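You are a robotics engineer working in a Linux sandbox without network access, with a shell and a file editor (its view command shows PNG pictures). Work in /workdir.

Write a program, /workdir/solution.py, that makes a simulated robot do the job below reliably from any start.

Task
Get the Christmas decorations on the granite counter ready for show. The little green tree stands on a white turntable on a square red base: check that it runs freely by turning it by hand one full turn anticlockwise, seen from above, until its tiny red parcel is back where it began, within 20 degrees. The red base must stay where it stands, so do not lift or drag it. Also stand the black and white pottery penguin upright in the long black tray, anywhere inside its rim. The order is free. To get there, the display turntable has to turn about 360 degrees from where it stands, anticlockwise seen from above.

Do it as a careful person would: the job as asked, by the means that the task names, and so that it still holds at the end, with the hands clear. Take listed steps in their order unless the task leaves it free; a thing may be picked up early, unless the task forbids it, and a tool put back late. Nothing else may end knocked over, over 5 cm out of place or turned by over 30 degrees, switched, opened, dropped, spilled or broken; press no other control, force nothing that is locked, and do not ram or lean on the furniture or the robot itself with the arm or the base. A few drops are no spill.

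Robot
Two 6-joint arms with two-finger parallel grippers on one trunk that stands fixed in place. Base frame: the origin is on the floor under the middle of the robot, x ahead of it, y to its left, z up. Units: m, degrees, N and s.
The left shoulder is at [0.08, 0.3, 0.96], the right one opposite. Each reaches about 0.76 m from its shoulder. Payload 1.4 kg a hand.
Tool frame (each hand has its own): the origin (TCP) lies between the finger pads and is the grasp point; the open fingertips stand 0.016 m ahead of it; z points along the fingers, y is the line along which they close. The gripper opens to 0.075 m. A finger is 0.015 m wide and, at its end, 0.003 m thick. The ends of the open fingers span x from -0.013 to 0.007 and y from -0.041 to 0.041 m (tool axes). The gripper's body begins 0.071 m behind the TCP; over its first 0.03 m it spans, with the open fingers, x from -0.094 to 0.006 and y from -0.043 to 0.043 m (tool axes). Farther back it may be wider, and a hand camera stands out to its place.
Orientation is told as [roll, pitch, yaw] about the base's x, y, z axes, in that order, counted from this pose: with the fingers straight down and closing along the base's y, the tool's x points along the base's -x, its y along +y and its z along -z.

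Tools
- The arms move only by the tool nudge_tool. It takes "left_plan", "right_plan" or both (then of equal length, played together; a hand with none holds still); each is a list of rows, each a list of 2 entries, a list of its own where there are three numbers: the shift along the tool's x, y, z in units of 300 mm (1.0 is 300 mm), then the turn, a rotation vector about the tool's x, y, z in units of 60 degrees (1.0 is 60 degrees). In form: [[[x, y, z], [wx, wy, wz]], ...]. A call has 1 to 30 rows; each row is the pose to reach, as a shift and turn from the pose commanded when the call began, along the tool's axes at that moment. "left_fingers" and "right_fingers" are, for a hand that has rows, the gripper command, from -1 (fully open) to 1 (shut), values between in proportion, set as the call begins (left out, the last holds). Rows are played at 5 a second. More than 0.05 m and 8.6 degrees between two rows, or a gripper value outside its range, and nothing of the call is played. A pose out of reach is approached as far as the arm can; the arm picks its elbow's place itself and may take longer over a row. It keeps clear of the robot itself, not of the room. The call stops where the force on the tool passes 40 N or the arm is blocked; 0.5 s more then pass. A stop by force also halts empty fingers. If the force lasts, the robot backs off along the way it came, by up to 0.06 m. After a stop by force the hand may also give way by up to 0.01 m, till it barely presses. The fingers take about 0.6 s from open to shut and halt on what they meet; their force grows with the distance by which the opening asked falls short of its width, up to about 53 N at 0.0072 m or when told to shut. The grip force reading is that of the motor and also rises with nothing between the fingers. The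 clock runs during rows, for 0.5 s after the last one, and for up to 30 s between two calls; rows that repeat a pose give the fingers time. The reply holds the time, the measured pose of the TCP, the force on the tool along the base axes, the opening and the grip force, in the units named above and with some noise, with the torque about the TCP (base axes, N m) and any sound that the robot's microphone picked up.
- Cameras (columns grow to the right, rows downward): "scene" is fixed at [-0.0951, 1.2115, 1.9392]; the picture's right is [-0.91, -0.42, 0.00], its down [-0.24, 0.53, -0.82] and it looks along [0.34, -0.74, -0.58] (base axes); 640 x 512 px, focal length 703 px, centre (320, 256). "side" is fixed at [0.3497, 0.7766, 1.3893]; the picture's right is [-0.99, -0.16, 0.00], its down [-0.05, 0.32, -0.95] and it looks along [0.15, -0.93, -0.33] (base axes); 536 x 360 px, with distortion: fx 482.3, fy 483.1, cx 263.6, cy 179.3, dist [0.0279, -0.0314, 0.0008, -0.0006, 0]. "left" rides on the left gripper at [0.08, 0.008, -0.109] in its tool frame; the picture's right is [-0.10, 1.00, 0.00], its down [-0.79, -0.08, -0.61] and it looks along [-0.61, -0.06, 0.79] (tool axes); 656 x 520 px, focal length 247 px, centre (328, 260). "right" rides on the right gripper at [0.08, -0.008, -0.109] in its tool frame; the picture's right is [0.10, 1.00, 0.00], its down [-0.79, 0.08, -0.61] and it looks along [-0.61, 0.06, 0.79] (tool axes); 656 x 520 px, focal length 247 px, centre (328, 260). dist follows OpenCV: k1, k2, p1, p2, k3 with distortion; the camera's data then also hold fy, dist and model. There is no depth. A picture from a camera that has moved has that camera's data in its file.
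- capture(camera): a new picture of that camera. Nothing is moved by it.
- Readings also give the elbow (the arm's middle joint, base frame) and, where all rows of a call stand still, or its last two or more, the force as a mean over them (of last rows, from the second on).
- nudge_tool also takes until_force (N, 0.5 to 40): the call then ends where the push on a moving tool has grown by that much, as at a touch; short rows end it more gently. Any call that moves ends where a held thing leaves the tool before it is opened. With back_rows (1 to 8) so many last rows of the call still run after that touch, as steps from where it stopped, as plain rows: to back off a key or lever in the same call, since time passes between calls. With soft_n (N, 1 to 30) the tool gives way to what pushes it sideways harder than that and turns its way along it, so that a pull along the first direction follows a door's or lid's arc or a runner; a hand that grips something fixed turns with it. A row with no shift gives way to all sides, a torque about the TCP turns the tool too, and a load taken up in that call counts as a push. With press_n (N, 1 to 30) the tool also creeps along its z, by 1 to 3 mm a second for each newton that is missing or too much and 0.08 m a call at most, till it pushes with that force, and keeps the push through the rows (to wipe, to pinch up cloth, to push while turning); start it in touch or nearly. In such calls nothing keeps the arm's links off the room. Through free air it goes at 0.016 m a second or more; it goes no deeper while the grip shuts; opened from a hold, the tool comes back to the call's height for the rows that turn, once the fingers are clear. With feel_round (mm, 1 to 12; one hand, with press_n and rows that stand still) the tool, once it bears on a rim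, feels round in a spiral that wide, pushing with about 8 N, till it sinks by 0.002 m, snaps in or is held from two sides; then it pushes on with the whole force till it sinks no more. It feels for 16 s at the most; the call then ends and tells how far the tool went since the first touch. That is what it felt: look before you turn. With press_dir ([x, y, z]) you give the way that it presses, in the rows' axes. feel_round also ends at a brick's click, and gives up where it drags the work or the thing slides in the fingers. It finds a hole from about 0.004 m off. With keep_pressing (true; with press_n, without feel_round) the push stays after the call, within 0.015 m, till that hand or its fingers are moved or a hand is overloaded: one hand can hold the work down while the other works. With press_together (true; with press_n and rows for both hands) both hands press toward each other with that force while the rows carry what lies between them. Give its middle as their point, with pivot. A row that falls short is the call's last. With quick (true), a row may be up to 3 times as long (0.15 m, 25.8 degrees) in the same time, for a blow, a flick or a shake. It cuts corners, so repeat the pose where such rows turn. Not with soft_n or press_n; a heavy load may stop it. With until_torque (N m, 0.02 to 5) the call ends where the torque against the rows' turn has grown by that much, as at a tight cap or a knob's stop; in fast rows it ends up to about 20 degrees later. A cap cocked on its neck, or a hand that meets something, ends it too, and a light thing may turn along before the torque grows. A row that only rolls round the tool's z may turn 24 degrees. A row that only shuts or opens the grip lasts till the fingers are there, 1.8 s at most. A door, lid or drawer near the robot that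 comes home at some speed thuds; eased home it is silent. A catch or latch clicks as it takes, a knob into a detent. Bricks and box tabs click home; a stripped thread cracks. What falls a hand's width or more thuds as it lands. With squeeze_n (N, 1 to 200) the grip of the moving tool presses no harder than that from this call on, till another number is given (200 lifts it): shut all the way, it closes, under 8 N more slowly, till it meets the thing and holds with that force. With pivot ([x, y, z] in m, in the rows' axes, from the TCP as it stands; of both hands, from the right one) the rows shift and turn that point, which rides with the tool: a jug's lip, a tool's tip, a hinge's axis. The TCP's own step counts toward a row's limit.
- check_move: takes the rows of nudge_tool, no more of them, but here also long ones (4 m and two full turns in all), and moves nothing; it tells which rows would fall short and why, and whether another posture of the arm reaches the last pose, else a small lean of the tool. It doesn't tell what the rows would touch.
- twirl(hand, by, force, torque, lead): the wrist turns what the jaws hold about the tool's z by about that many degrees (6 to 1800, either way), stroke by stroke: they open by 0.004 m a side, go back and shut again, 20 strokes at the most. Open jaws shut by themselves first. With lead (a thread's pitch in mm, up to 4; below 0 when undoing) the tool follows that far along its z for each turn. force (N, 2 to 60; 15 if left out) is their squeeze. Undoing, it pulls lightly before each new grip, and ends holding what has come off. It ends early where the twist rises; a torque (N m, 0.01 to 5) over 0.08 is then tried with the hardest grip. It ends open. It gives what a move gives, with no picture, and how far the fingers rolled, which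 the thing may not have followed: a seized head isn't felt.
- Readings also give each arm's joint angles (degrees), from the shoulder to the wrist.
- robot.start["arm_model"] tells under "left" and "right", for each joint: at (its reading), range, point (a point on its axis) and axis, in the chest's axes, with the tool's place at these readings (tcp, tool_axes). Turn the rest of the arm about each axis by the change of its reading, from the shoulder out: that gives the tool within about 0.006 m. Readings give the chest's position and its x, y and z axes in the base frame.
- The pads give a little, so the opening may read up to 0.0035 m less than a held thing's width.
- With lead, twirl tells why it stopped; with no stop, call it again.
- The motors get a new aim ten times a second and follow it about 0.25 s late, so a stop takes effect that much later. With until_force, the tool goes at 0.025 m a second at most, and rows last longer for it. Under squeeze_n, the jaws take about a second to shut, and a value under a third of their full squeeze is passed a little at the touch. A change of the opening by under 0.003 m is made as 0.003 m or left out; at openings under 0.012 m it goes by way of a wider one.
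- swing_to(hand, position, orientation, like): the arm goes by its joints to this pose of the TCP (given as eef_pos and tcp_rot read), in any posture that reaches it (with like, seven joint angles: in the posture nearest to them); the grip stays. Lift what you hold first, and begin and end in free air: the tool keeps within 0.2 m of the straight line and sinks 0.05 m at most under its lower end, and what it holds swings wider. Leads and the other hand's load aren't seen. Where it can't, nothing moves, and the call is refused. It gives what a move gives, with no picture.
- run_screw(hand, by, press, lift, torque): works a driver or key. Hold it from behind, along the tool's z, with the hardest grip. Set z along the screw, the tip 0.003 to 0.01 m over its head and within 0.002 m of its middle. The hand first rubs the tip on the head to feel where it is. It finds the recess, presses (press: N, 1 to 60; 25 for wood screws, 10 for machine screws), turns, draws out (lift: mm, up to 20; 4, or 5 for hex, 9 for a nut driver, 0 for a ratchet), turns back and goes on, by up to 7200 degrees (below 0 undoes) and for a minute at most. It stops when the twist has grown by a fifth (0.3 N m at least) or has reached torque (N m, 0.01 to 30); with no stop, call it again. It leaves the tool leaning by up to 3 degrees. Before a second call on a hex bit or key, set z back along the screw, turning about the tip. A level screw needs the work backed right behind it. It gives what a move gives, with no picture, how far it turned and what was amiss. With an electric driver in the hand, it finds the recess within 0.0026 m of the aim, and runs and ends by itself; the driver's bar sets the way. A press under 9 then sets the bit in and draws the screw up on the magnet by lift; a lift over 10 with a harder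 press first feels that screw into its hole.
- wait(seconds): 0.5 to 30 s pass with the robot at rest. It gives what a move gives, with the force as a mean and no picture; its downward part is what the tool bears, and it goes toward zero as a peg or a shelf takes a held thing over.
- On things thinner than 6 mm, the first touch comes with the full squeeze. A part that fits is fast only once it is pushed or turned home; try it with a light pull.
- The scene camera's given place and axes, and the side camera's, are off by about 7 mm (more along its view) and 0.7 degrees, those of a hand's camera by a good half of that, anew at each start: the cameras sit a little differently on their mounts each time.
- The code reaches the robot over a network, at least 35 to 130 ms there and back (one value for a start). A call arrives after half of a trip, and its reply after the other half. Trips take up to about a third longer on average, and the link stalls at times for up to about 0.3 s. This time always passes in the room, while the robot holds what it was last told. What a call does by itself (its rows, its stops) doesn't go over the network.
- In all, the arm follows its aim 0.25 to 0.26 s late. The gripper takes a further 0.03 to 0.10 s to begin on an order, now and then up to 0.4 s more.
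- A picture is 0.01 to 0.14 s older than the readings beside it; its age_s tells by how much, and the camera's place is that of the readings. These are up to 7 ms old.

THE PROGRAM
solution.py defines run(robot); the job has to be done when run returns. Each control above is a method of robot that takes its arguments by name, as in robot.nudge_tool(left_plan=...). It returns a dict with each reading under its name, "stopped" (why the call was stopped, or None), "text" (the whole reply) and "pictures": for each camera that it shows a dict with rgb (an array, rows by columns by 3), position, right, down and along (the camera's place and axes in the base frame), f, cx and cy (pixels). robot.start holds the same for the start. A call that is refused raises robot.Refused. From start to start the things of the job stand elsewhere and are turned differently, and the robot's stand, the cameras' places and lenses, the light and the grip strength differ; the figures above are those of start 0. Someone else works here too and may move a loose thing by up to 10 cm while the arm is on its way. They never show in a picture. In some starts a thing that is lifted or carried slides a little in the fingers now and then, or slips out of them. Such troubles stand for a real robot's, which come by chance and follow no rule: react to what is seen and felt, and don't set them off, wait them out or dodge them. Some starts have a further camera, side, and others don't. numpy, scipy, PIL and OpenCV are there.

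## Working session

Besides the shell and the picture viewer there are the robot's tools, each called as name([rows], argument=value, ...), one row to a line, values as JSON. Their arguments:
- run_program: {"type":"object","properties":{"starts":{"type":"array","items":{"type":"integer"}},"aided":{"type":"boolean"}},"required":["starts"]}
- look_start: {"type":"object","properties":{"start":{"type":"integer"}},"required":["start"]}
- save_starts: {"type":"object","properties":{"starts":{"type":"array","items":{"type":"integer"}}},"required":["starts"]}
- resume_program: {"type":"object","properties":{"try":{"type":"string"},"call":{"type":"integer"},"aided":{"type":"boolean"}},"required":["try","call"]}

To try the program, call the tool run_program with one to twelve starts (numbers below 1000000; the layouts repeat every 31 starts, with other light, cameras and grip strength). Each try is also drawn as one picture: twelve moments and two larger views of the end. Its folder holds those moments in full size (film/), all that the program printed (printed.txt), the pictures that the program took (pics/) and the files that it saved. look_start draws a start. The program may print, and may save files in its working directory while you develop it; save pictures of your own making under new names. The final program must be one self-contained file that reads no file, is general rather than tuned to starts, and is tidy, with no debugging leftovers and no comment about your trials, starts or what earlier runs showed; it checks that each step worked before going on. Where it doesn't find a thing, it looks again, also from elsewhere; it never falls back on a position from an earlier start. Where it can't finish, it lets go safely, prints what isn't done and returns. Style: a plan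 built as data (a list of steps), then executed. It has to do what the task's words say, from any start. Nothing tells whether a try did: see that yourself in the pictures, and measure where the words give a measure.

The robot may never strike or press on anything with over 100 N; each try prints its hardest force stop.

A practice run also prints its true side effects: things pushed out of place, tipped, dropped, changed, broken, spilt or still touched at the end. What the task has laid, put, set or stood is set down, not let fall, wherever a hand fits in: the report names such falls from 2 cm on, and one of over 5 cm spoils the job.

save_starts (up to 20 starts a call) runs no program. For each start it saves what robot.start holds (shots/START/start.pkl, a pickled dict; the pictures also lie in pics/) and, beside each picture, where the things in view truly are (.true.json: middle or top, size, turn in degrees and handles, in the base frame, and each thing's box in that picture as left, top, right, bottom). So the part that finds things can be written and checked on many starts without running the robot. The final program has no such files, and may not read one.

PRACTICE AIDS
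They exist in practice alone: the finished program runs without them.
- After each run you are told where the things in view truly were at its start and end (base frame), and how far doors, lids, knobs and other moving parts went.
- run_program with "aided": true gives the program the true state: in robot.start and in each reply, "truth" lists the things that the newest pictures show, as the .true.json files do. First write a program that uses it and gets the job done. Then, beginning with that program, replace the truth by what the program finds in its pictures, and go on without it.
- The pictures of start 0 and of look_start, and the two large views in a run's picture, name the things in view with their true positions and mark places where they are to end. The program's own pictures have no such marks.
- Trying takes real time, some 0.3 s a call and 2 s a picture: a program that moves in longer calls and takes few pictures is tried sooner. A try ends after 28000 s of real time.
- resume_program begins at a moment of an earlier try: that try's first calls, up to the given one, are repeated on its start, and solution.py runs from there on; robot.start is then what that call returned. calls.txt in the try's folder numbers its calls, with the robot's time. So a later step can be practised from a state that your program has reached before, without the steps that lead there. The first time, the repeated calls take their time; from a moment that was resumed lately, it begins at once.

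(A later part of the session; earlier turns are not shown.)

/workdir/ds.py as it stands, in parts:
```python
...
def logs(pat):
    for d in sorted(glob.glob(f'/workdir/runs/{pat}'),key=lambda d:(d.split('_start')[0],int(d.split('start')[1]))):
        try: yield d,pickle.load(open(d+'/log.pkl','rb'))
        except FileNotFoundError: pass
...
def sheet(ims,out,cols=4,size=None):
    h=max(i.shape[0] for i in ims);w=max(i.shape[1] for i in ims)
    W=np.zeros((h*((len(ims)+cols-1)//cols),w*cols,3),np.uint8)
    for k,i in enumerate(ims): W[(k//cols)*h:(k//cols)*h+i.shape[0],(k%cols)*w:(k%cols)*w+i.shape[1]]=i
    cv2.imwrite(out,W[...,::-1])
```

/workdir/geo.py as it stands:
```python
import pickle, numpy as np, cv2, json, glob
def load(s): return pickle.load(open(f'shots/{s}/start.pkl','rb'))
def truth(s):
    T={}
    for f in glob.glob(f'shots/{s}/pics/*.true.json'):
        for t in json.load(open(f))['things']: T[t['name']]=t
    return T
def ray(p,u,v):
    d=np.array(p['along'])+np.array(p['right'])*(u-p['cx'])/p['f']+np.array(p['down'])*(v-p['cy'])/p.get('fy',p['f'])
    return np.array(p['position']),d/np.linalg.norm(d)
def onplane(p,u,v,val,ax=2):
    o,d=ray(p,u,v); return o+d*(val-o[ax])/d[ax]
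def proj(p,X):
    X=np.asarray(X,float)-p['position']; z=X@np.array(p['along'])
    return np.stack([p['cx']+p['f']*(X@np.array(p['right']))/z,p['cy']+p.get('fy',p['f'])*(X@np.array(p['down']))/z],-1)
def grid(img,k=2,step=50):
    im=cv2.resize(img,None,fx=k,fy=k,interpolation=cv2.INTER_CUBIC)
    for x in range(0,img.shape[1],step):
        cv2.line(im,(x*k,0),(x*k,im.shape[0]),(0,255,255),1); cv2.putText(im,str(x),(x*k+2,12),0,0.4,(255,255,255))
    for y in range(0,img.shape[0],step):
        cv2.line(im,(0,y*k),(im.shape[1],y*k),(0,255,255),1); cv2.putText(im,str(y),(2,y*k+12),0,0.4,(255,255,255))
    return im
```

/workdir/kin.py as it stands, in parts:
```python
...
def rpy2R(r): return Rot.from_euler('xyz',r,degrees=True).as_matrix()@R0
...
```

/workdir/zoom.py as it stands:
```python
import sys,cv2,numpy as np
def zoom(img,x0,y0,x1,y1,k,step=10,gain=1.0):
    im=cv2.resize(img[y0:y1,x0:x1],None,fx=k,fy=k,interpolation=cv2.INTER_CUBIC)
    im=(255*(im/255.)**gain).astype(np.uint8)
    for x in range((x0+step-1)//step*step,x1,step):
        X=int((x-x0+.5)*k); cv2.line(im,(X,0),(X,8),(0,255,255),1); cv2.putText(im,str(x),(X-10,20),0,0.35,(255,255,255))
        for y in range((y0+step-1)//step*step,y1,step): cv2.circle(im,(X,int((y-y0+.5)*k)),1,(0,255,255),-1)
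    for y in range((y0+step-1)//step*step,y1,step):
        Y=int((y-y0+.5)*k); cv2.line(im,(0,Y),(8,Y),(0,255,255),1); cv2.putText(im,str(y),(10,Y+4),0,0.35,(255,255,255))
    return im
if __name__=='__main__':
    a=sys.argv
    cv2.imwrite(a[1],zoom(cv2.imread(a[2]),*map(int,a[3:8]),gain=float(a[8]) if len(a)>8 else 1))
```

View /tmp/a.png

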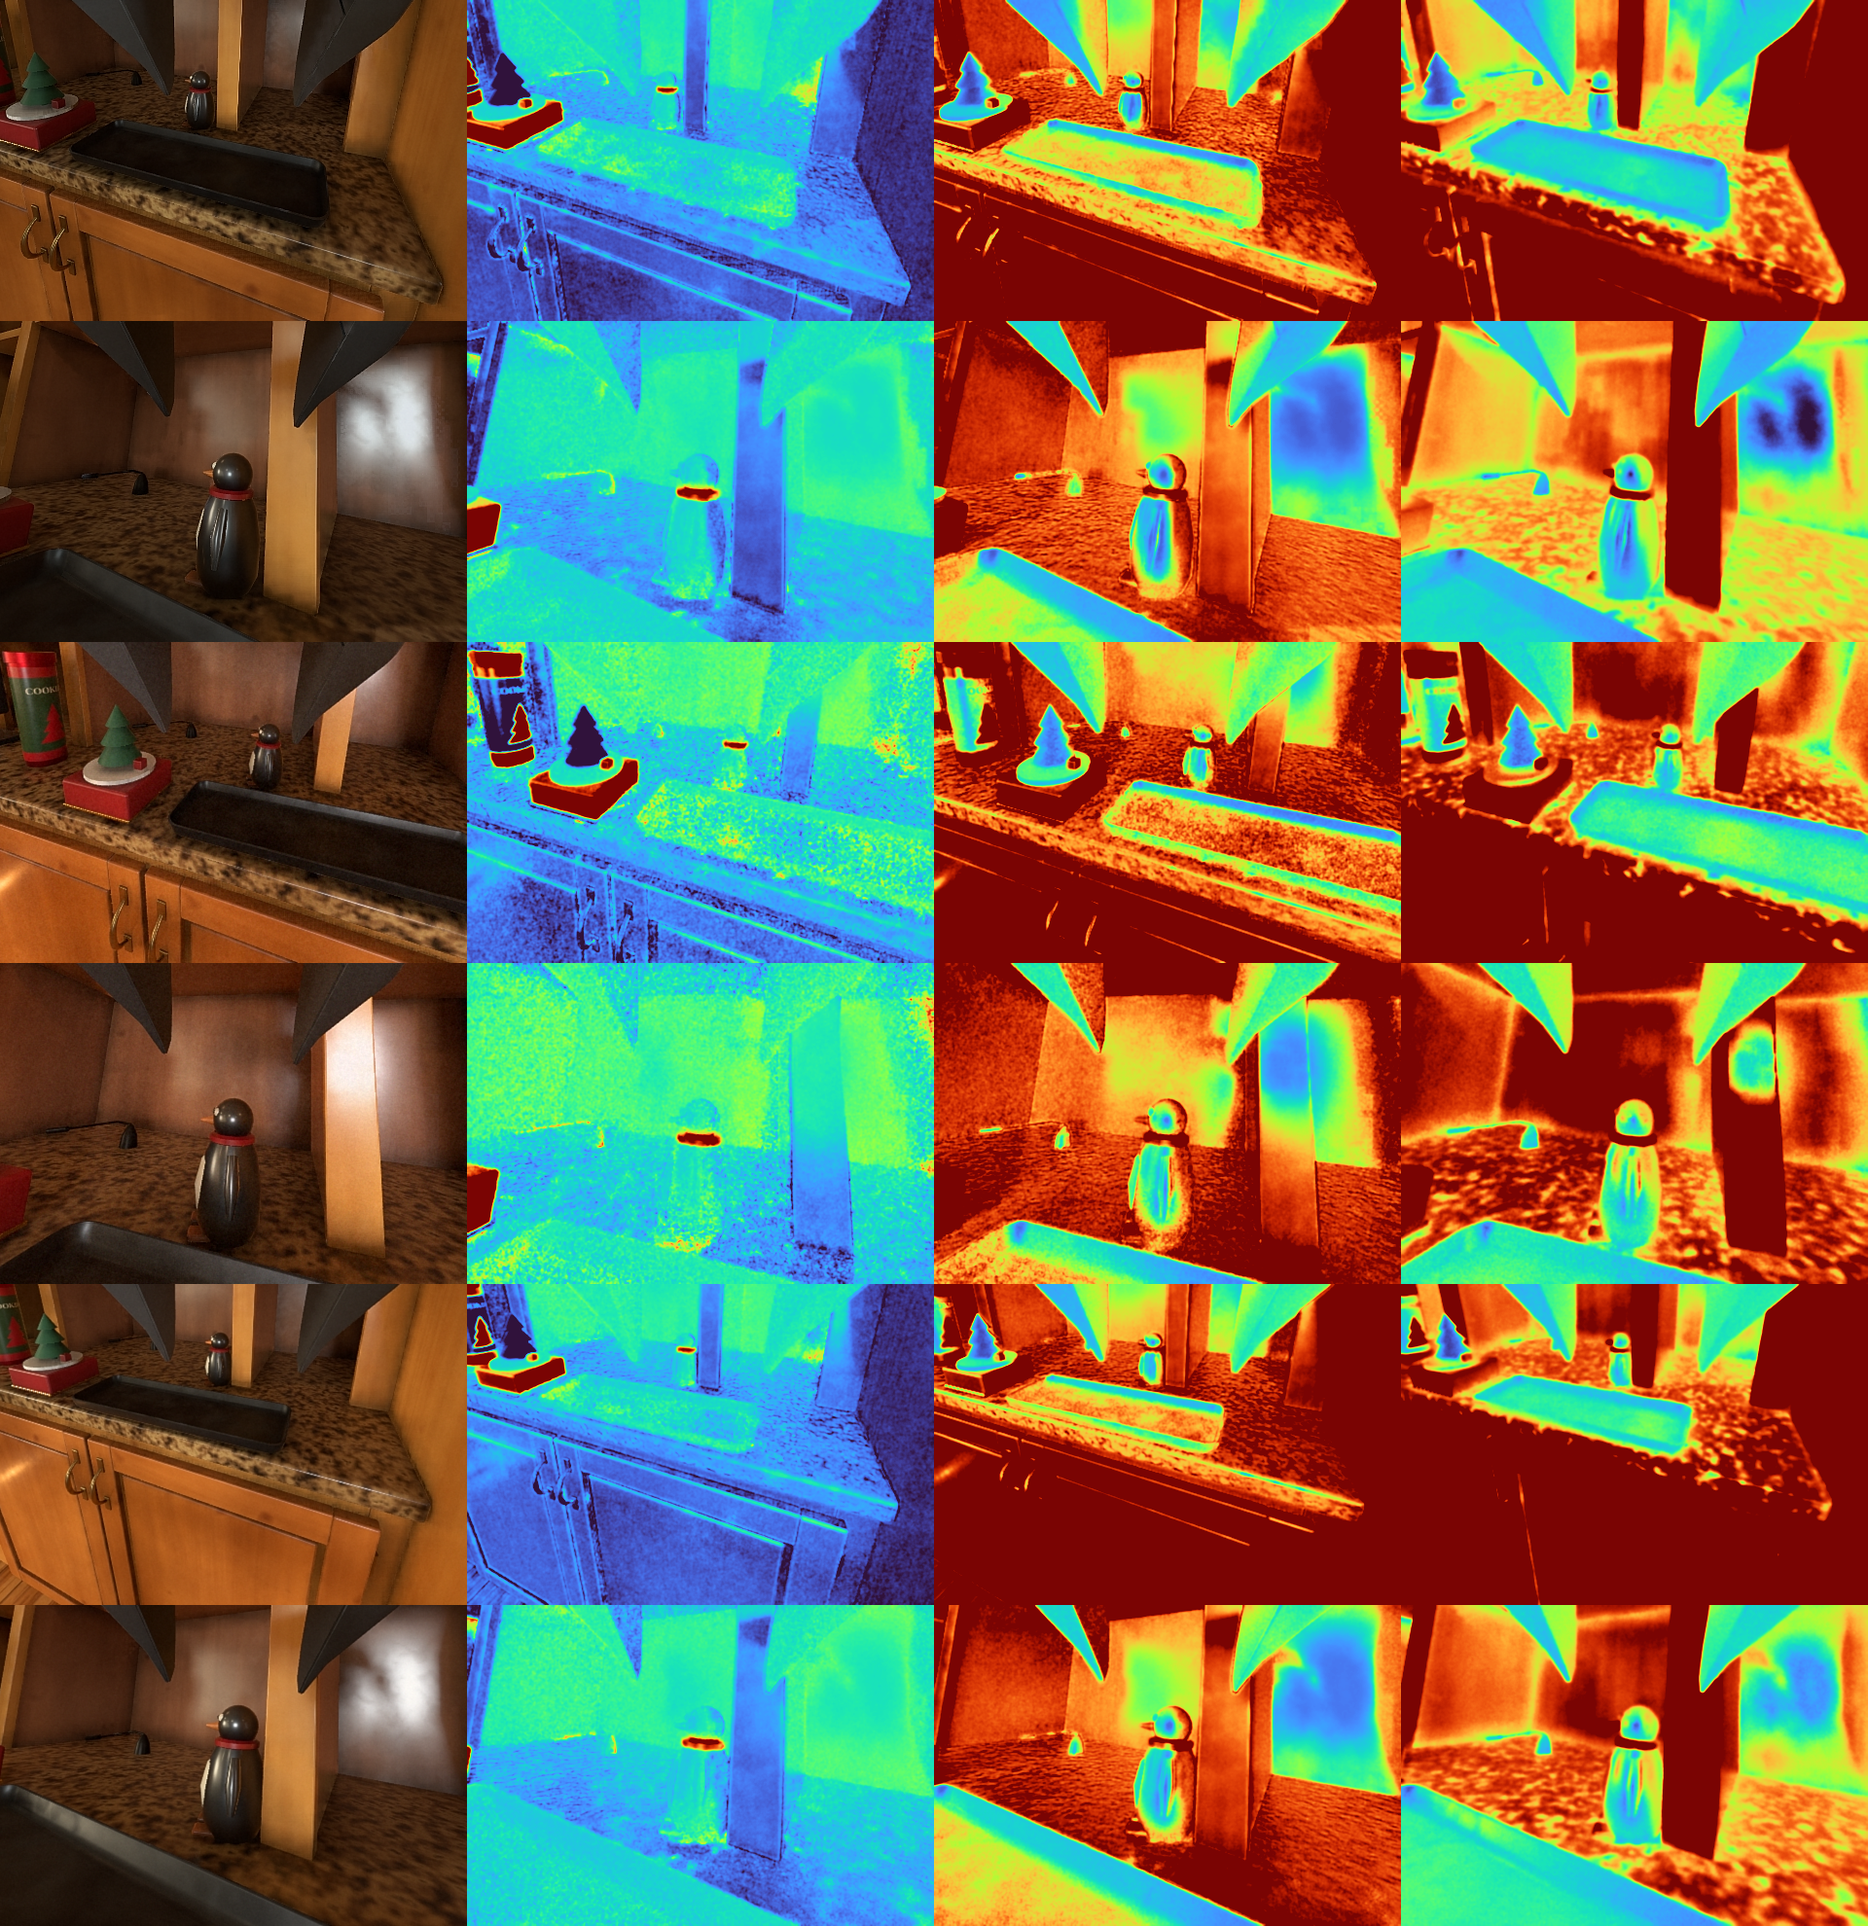

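```bash
cd /workdir; python3 -c "
from geo import *; from zoom import zoom
a=zoom(load(8)['pictures']['left']['rgb'],140,210,540,440,4,gain=.6)
b=zoom(load(8)['pictures']['right']['rgb'],115,210,515,440,4,gain=.6)
cv2.imwrite('/tmp/a.png',np.vstack([a,b])[...,::-1])
"
```

```text
(no output)
```

View /tmp/a.png

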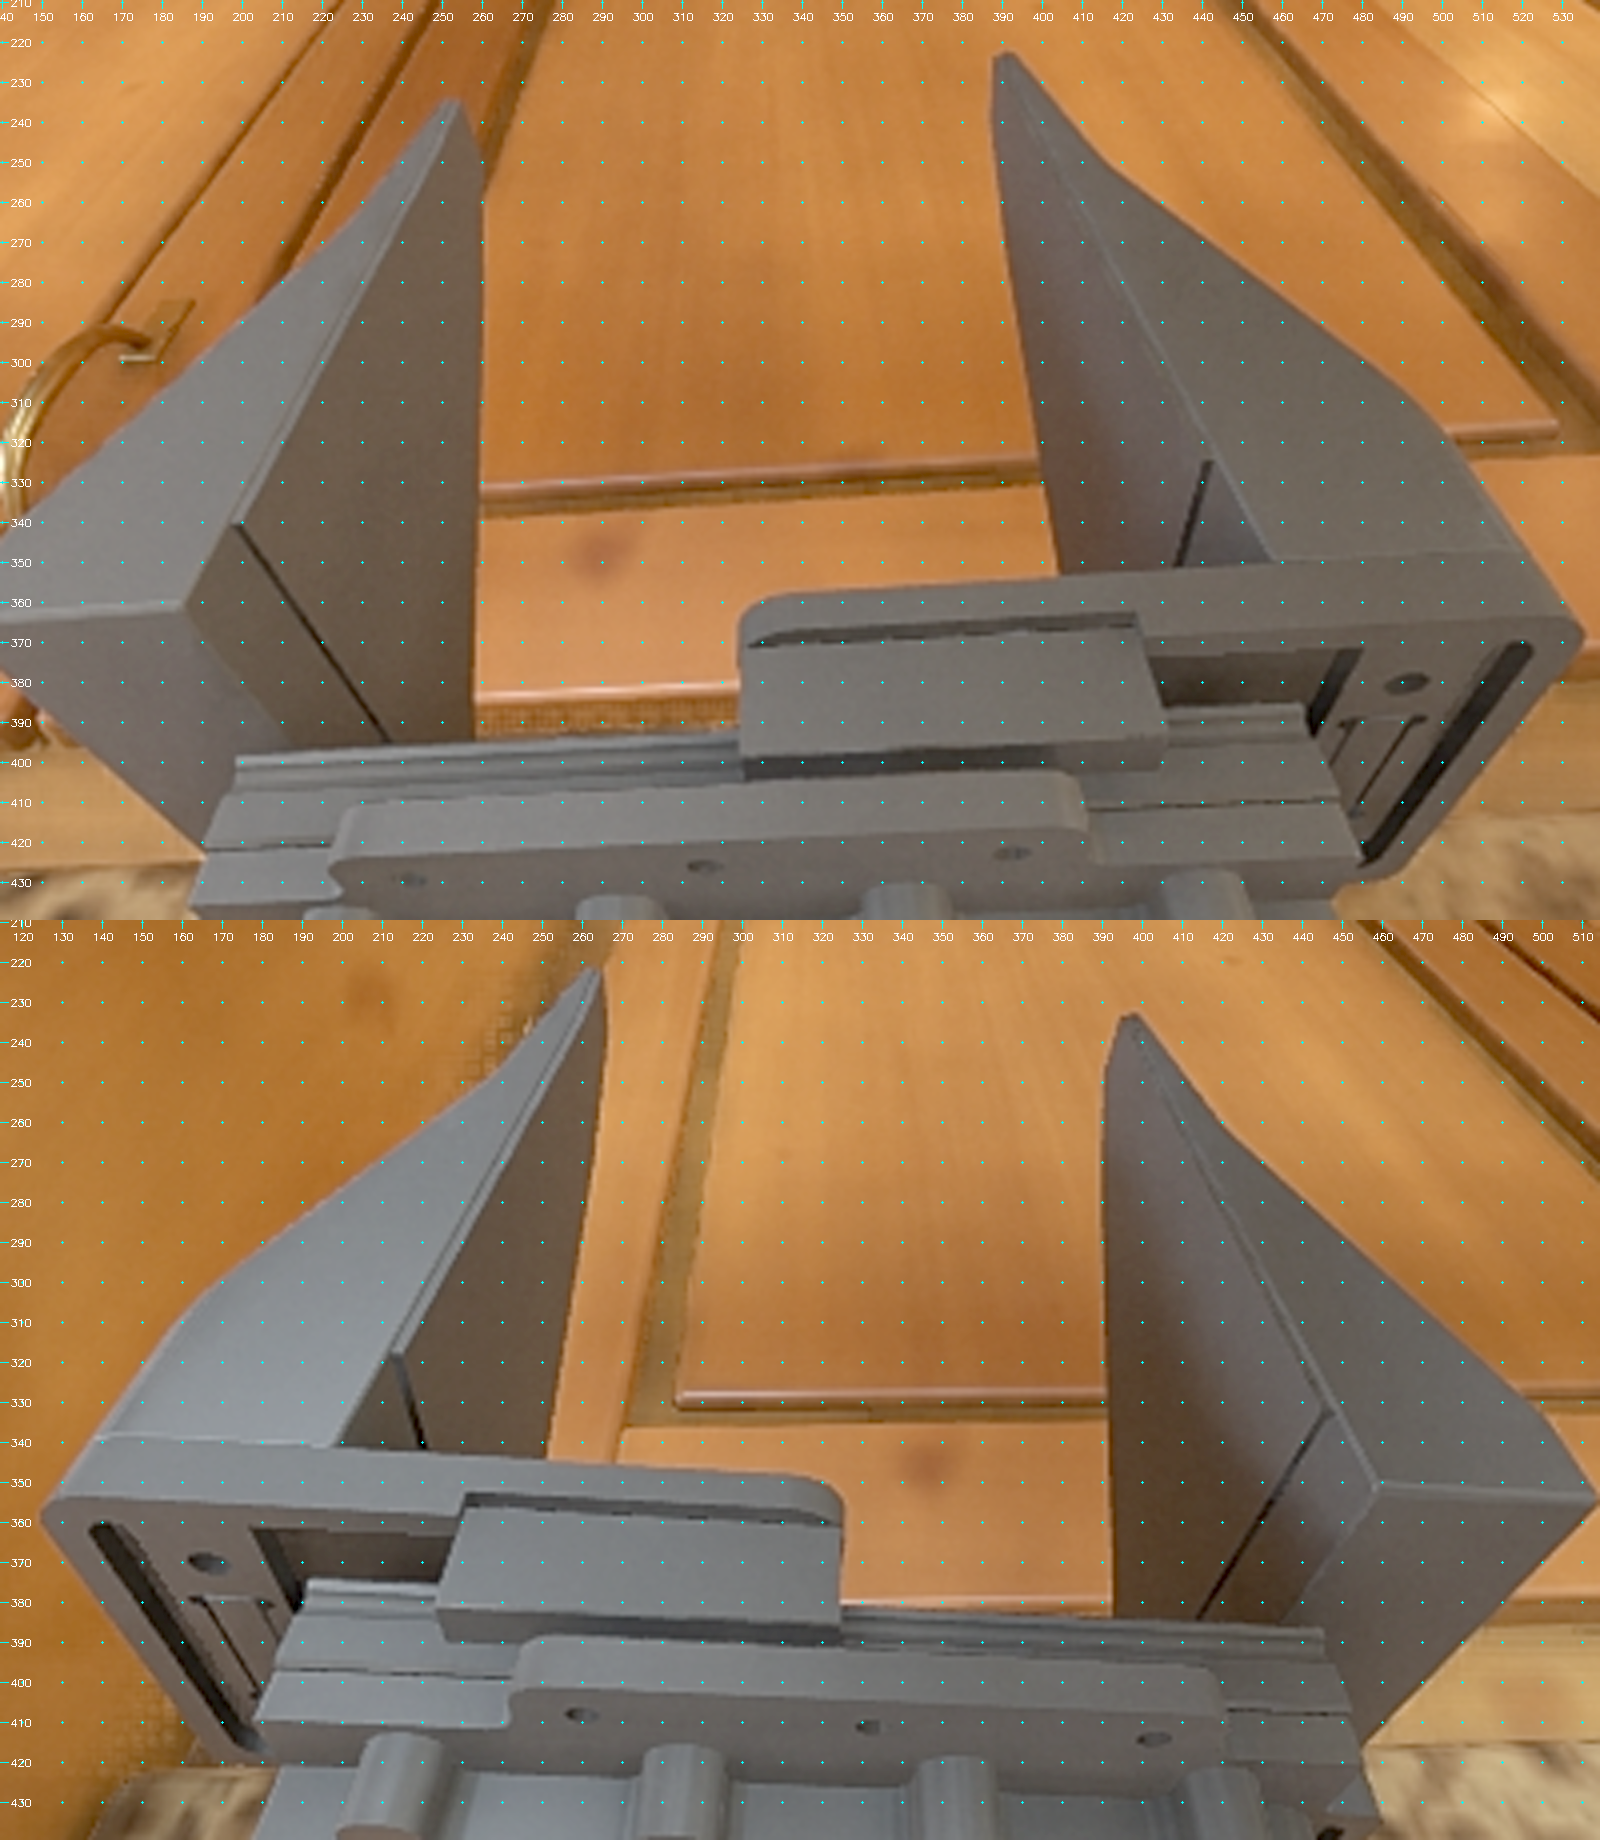

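```bash
cd /workdir; cat > vis.py <<'E'
import cv2
from scipy.ndimage import map_coordinates
class View:
    def __init__(s,pic):
        s.origin=np.array(pic['position'],float)
        s.axes=Rot.from_matrix(np.array([pic['right'],pic['down'],pic['along']],float)).as_matrix()
        s.f=np.array([pic['f'],pic.get('fy',pic['f'])]); s.c=np.array([pic['cx'],pic['cy']])-0.5
        s.rgb=np.asarray(pic['rgb'])[...,:3]
        r,g,b=cv2.split(cv2.GaussianBlur(s.rgb.astype(np.float32),(0,0),0.6))
        s.maps=dict(red=np.maximum(r-2*g+b,0),green=np.maximum(2*g-r-b,0),white=b,dark=b-r)
    def project(s,X):
        Y=(np.asarray(X)-s.origin)@s.axes.T
        return s.c+s.f*Y[...,:2]/np.maximum(Y[...,2:],1e-3)
    def ray(s,uv):
        d=np.r_[(np.asarray(uv)-s.c)/s.f,1]@s.axes; return d/np.linalg.norm(d)
def samp(m,uv): return map_coordinates(m,[uv[...,1],uv[...,0]],order=1,mode='nearest')
def find_edges(m,uv,n,L):
    t=np.arange(-L-2.5,L+2.51,0.5)
    P=samp(m,uv[:,None]+t[None,:,None]*n[:,None])
    k=np.array([.3,.7,1,1,0,-1,-1,-.7,-.3])/3
    G=np.lib.stride_tricks.sliding_window_view(P,9,axis=1)@k; t=t[4:-4]
    i=np.argmax((G*np.exp(-.5*(t/(1.5*L))**2))[:,1:-1],1)+1; r=np.arange(len(uv))
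    a,b,c=G[r,i-1],G[r,i],G[r,i+1]
    off=t[i]+0.5*np.clip(0.5*(a-c)/np.minimum(a-2*b+c,-1e-6),-1,1)
    return off,b
E
cat > fing.py <<'E'
from geo import load; from ds import *
exec(open('kin.py').read()); exec(open('vis.py').read())
np.set_printoptions(precision=4,suppress=True,linewidth=150)
def toolview(r,h):
    v=View(r['pictures'][h]); p=np.array(r[h+'_eef_pos']); R=rpy2R(r[h+'_tcp_rot'])
    v.origin=R.T@(v.origin-p); v.axes=v.axes@R; return v
O=[];A=[]
for s in range(31):
    v=toolview(load(s),'left');O.append(v.origin);A.append(v.axes)
print(np.mean(O,0),np.std(O,0),np.mean(A,0),np.std(A,0))
O=[];A=[]
for s in range(31):
    v=toolview(load(s),'right');O.append(v.origin);A.append(v.axes)
print(np.mean(O,0),np.std(O,0),np.mean(A,0),np.std(A,0))
for h,sets in dict(left={-1:[(258.5,390),(260.5,280),(259.5,250),(254,235),(251,234.5),(198,341),(186,360)],1:[(404,350),(393,285),(387.5,245),(388,224),(442,325),(458,349)]},right={-1:[(251.5,340),(262,275),(266,240),(264,222),(213,318),(198,340)],1:[(392.5,380),(390,280),(390.5,248),(395,234),(446,333),(459,351)]}).items():
    v=toolview(load(8),h)
    for sg,pts in sets.items():
        print(h,sg,np.array([v.origin+v.ray(uv)*(sg*.0375-v.origin[1])/v.ray(uv)[1] for uv in pts])[:,[0,2]].round(4).tolist())
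E
python3 fing.py
```

```text
[ 0.08    0.0078 -0.1101] [0.0007 0.0005 0.0006] [[-0.0975  0.9952  0.0003]
 [-0.787  -0.0769 -0.6121]
 [-0.6092 -0.0599  0.7907]] [[0.001  0.0001 0.001 ]
 [0.0006 0.0008 0.0008]
 [0.0009 0.0011 0.0006]]
[ 0.0801 -0.0078 -0.1089] [0.0008 0.0007 0.0002] [[ 0.0973  0.9953  0.0003]
 [-0.7871  0.0771 -0.612 ]
 [-0.6092  0.0593  0.7908]] [[0.001  0.0001 0.0009]
 [0.0005 0.0008 0.0006]
 [0.0006 0.0011 0.0005]]
left -1 [[-0.0414, -0.0538], [-0.0089, -0.0096], [0.003, 0.0023], [0.0134, 0.0015], [0.0159, -0.002], [0.0177, -0.0659], [0.0189, -0.0728]]
left 1 [[-0.0437, -0.0351], [-0.0275, -0.0017], [-0.0128, 0.0196], [0.0013, 0.0217], [0.0132, -0.0621], [0.0163, -0.0723]]
right -1 [[-0.0403, -0.0299], [-0.0221, 0.0026], [-0.0076, 0.0187], [0.0061, 0.0167], [0.0143, -0.059], [0.0171, -0.0688]]
right 1 [[-0.0432, -0.0465], [-0.0137, -0.003], [-0.0011, 0.0114], [0.0088, 0.0111], [0.0147, -0.0595], [0.0169, -0.0674]]
```

```bash
cd /workdir; cat > fing.py <<'E'
from geo import load; from ds import *
import os
exec(open('kin.py').read()); exec(open('vis.py').read())
from scipy.sparse import lil_matrix
np.set_printoptions(precision=4,suppress=True,linewidth=150)
def toolview(r,h):
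    v=View(r['pictures'][h]); p=np.array(r[h+'_eef_pos']); R=rpy2R(r[h+'_tcp_rot'])
    v.origin=R.T@(v.origin-p); v.axes=v.axes@R; return v
P0=np.array([(-.038,0,-.036),(-.018,0,-.003),(-.007,0,.012),(0.002,0,.016),(.005,.003,.015),(.008,.007,-.005),(.014,.022,-.05)])
sets={}
for s in sorted(map(int,os.listdir('shots'))):
    for h in('left','right'): r=load(s); sets[(s,h)]=[(toolview(r,h),r[h+'_width'])]
for d,L in logs('004_*'):
    s=int(d.split('start')[1])
    for j in(5,6): r=L[j][2]; sets[(s,'left')].append((toolview(r,'left'),r['left_width']))
keys=list(sets)
def pts(P,w,seg,lam,sg):
    X=P[seg]*(1-lam[:,None])+P[seg+1]*lam[:,None]; X[:,1]=(X[:,1]+w/2)*sg; return X
def mv(X,x): return Rot.from_rotvec(x[3:]).apply(X)+x[:3]
ns=[14,5,3,2,7,16]
seg=np.concatenate([[i]*n for i,n in enumerate(ns)]*2); lam=np.concatenate([(np.arange(n)+.5)/n for n in ns]*2); sg=np.repeat([-1,1],sum(ns))
P=P0.copy(); X={k:np.zeros(6) for k in keys}
free=np.ones((7,3),bool); free[:4,1]=False
def corr(v,w,x,L):
    uv=v.project(mv(pts(P,w,seg,lam,sg),x)); d=v.project(mv(pts(P,w,seg,lam+.01,sg),x))-uv
    d/=np.linalg.norm(d,axis=1)[:,None]; n=np.stack([d[:,1],-d[:,0]],1)*sg[:,None]
    off,g=find_edges(v.maps['dark'],uv,n,L); ok=g>15
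    if w<.01: ok&=seg>=4
    return uv+n*off[:,None],n,ok
def res(k,P,x,C):
    r=[((v.project(mv(pts(P,w,seg,lam,sg),x))-t)*n).sum(1)[ok] for (v,w),(t,n,ok) in zip(sets[k],C)]
    return np.concatenate(r)
pri=np.r_[[1/.003]*3,[1/.006]*3]
for it,L in enumerate([22,16,10,6,4,3,3,2,2,2]):
    H=np.eye(free.sum())/.01**2; g=-(P-P0)[free]/.01**2; back={}; allr=[]
    for k in keys:
        C=[corr(v,w,X[k],L) for v,w in sets[k]]
        r=res(k,P,X[k],C); allr.append(r); W=1/(1+(r/(0.3*L))**2)/1.0
        Jx=np.stack([(res(k,P,X[k]+1e-6*e,C)-r)/1e-6 for e in np.eye(6)],1)
        Jp=[]
        for i in zip(*np.nonzero(free)):
            Q=P.copy();Q[i]+=1e-6;Jp.append((res(k,Q,X[k],C)-r)/1e-6)
        Jp=np.stack(Jp,1)
        A=Jx.T@(W[:,None]*Jx)+np.diag(pri**2); B=Jx.T@(W[:,None]*Jp); a=-Jx.T@(W*r)-pri**2*X[k]
        Ai=np.linalg.inv(A); H+=Jp.T@(W[:,None]*Jp)-B.T@Ai@B; g+=-Jp.T@(W*r)-B.T@Ai@a; back[k]=(Ai,a,B)
    dp=np.linalg.solve(H,g) if it>1 else 0*g; P[free]+=dp
    for k,(Ai,a,B) in back.items(): X[k]+=Ai@(a-B@dp)
    print(L,np.median(np.abs(np.concatenate(allr))))
print(P.round(4).tolist())
for h in('left','right'):
    x=np.array([X[k] for k in keys if k[1]==h]); print(h,x.mean(0),x.std(0))
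from zoom import zoom
ims=[]
for k in[(8,'left'),(13,'left'),(5,'left')]:
  for v,w in sets[k][:2]:
    im=cv2.resize(v.rgb[210:360,140:520],None,fx=2.5,fy=2.5)
    for u in v.project(mv(pts(P,w,seg,lam,sg),X[k])): cv2.circle(im,tuple(((u-[140,210]+.5)*2.5).astype(int)),1,(0,255,0),-1)
    ims.append(im)
sheet(ims,'/tmp/a.png',2)
E
python3 fing.py
```

```text
22 4.745286183338358
16 1.055645205698758
10 0.8728494660800268
6 0.31401276531529887
4 0.1399107738130864
3 0.12443105040140116
3 0.12258246742599448
2 0.12022295084776785
2 0.1189795634019067
2 0.11750226890613383
[[-0.0399, 0.0, -0.0348], [-0.0177, 0.0, 0.0001], [-0.0049, 0.0, 0.0144], [0.0053, 0.0, 0.0142], [0.0069, 0.0021, 0.0133], [0.0084, 0.0061, -0.0159], [0.0089, 0.0202, -0.0508]]
left [-0.0002  0.0002 -0.0011  0.0019 -0.0001 -0.0004] [0.0037 0.0025 0.0047 0.0046 0.0024 0.0041]
right [ 0.0002  0.0003  0.001  -0.0018  0.0001  0.0005] [0.0029 0.0022 0.0036 0.0034 0.0028 0.002 ]
```

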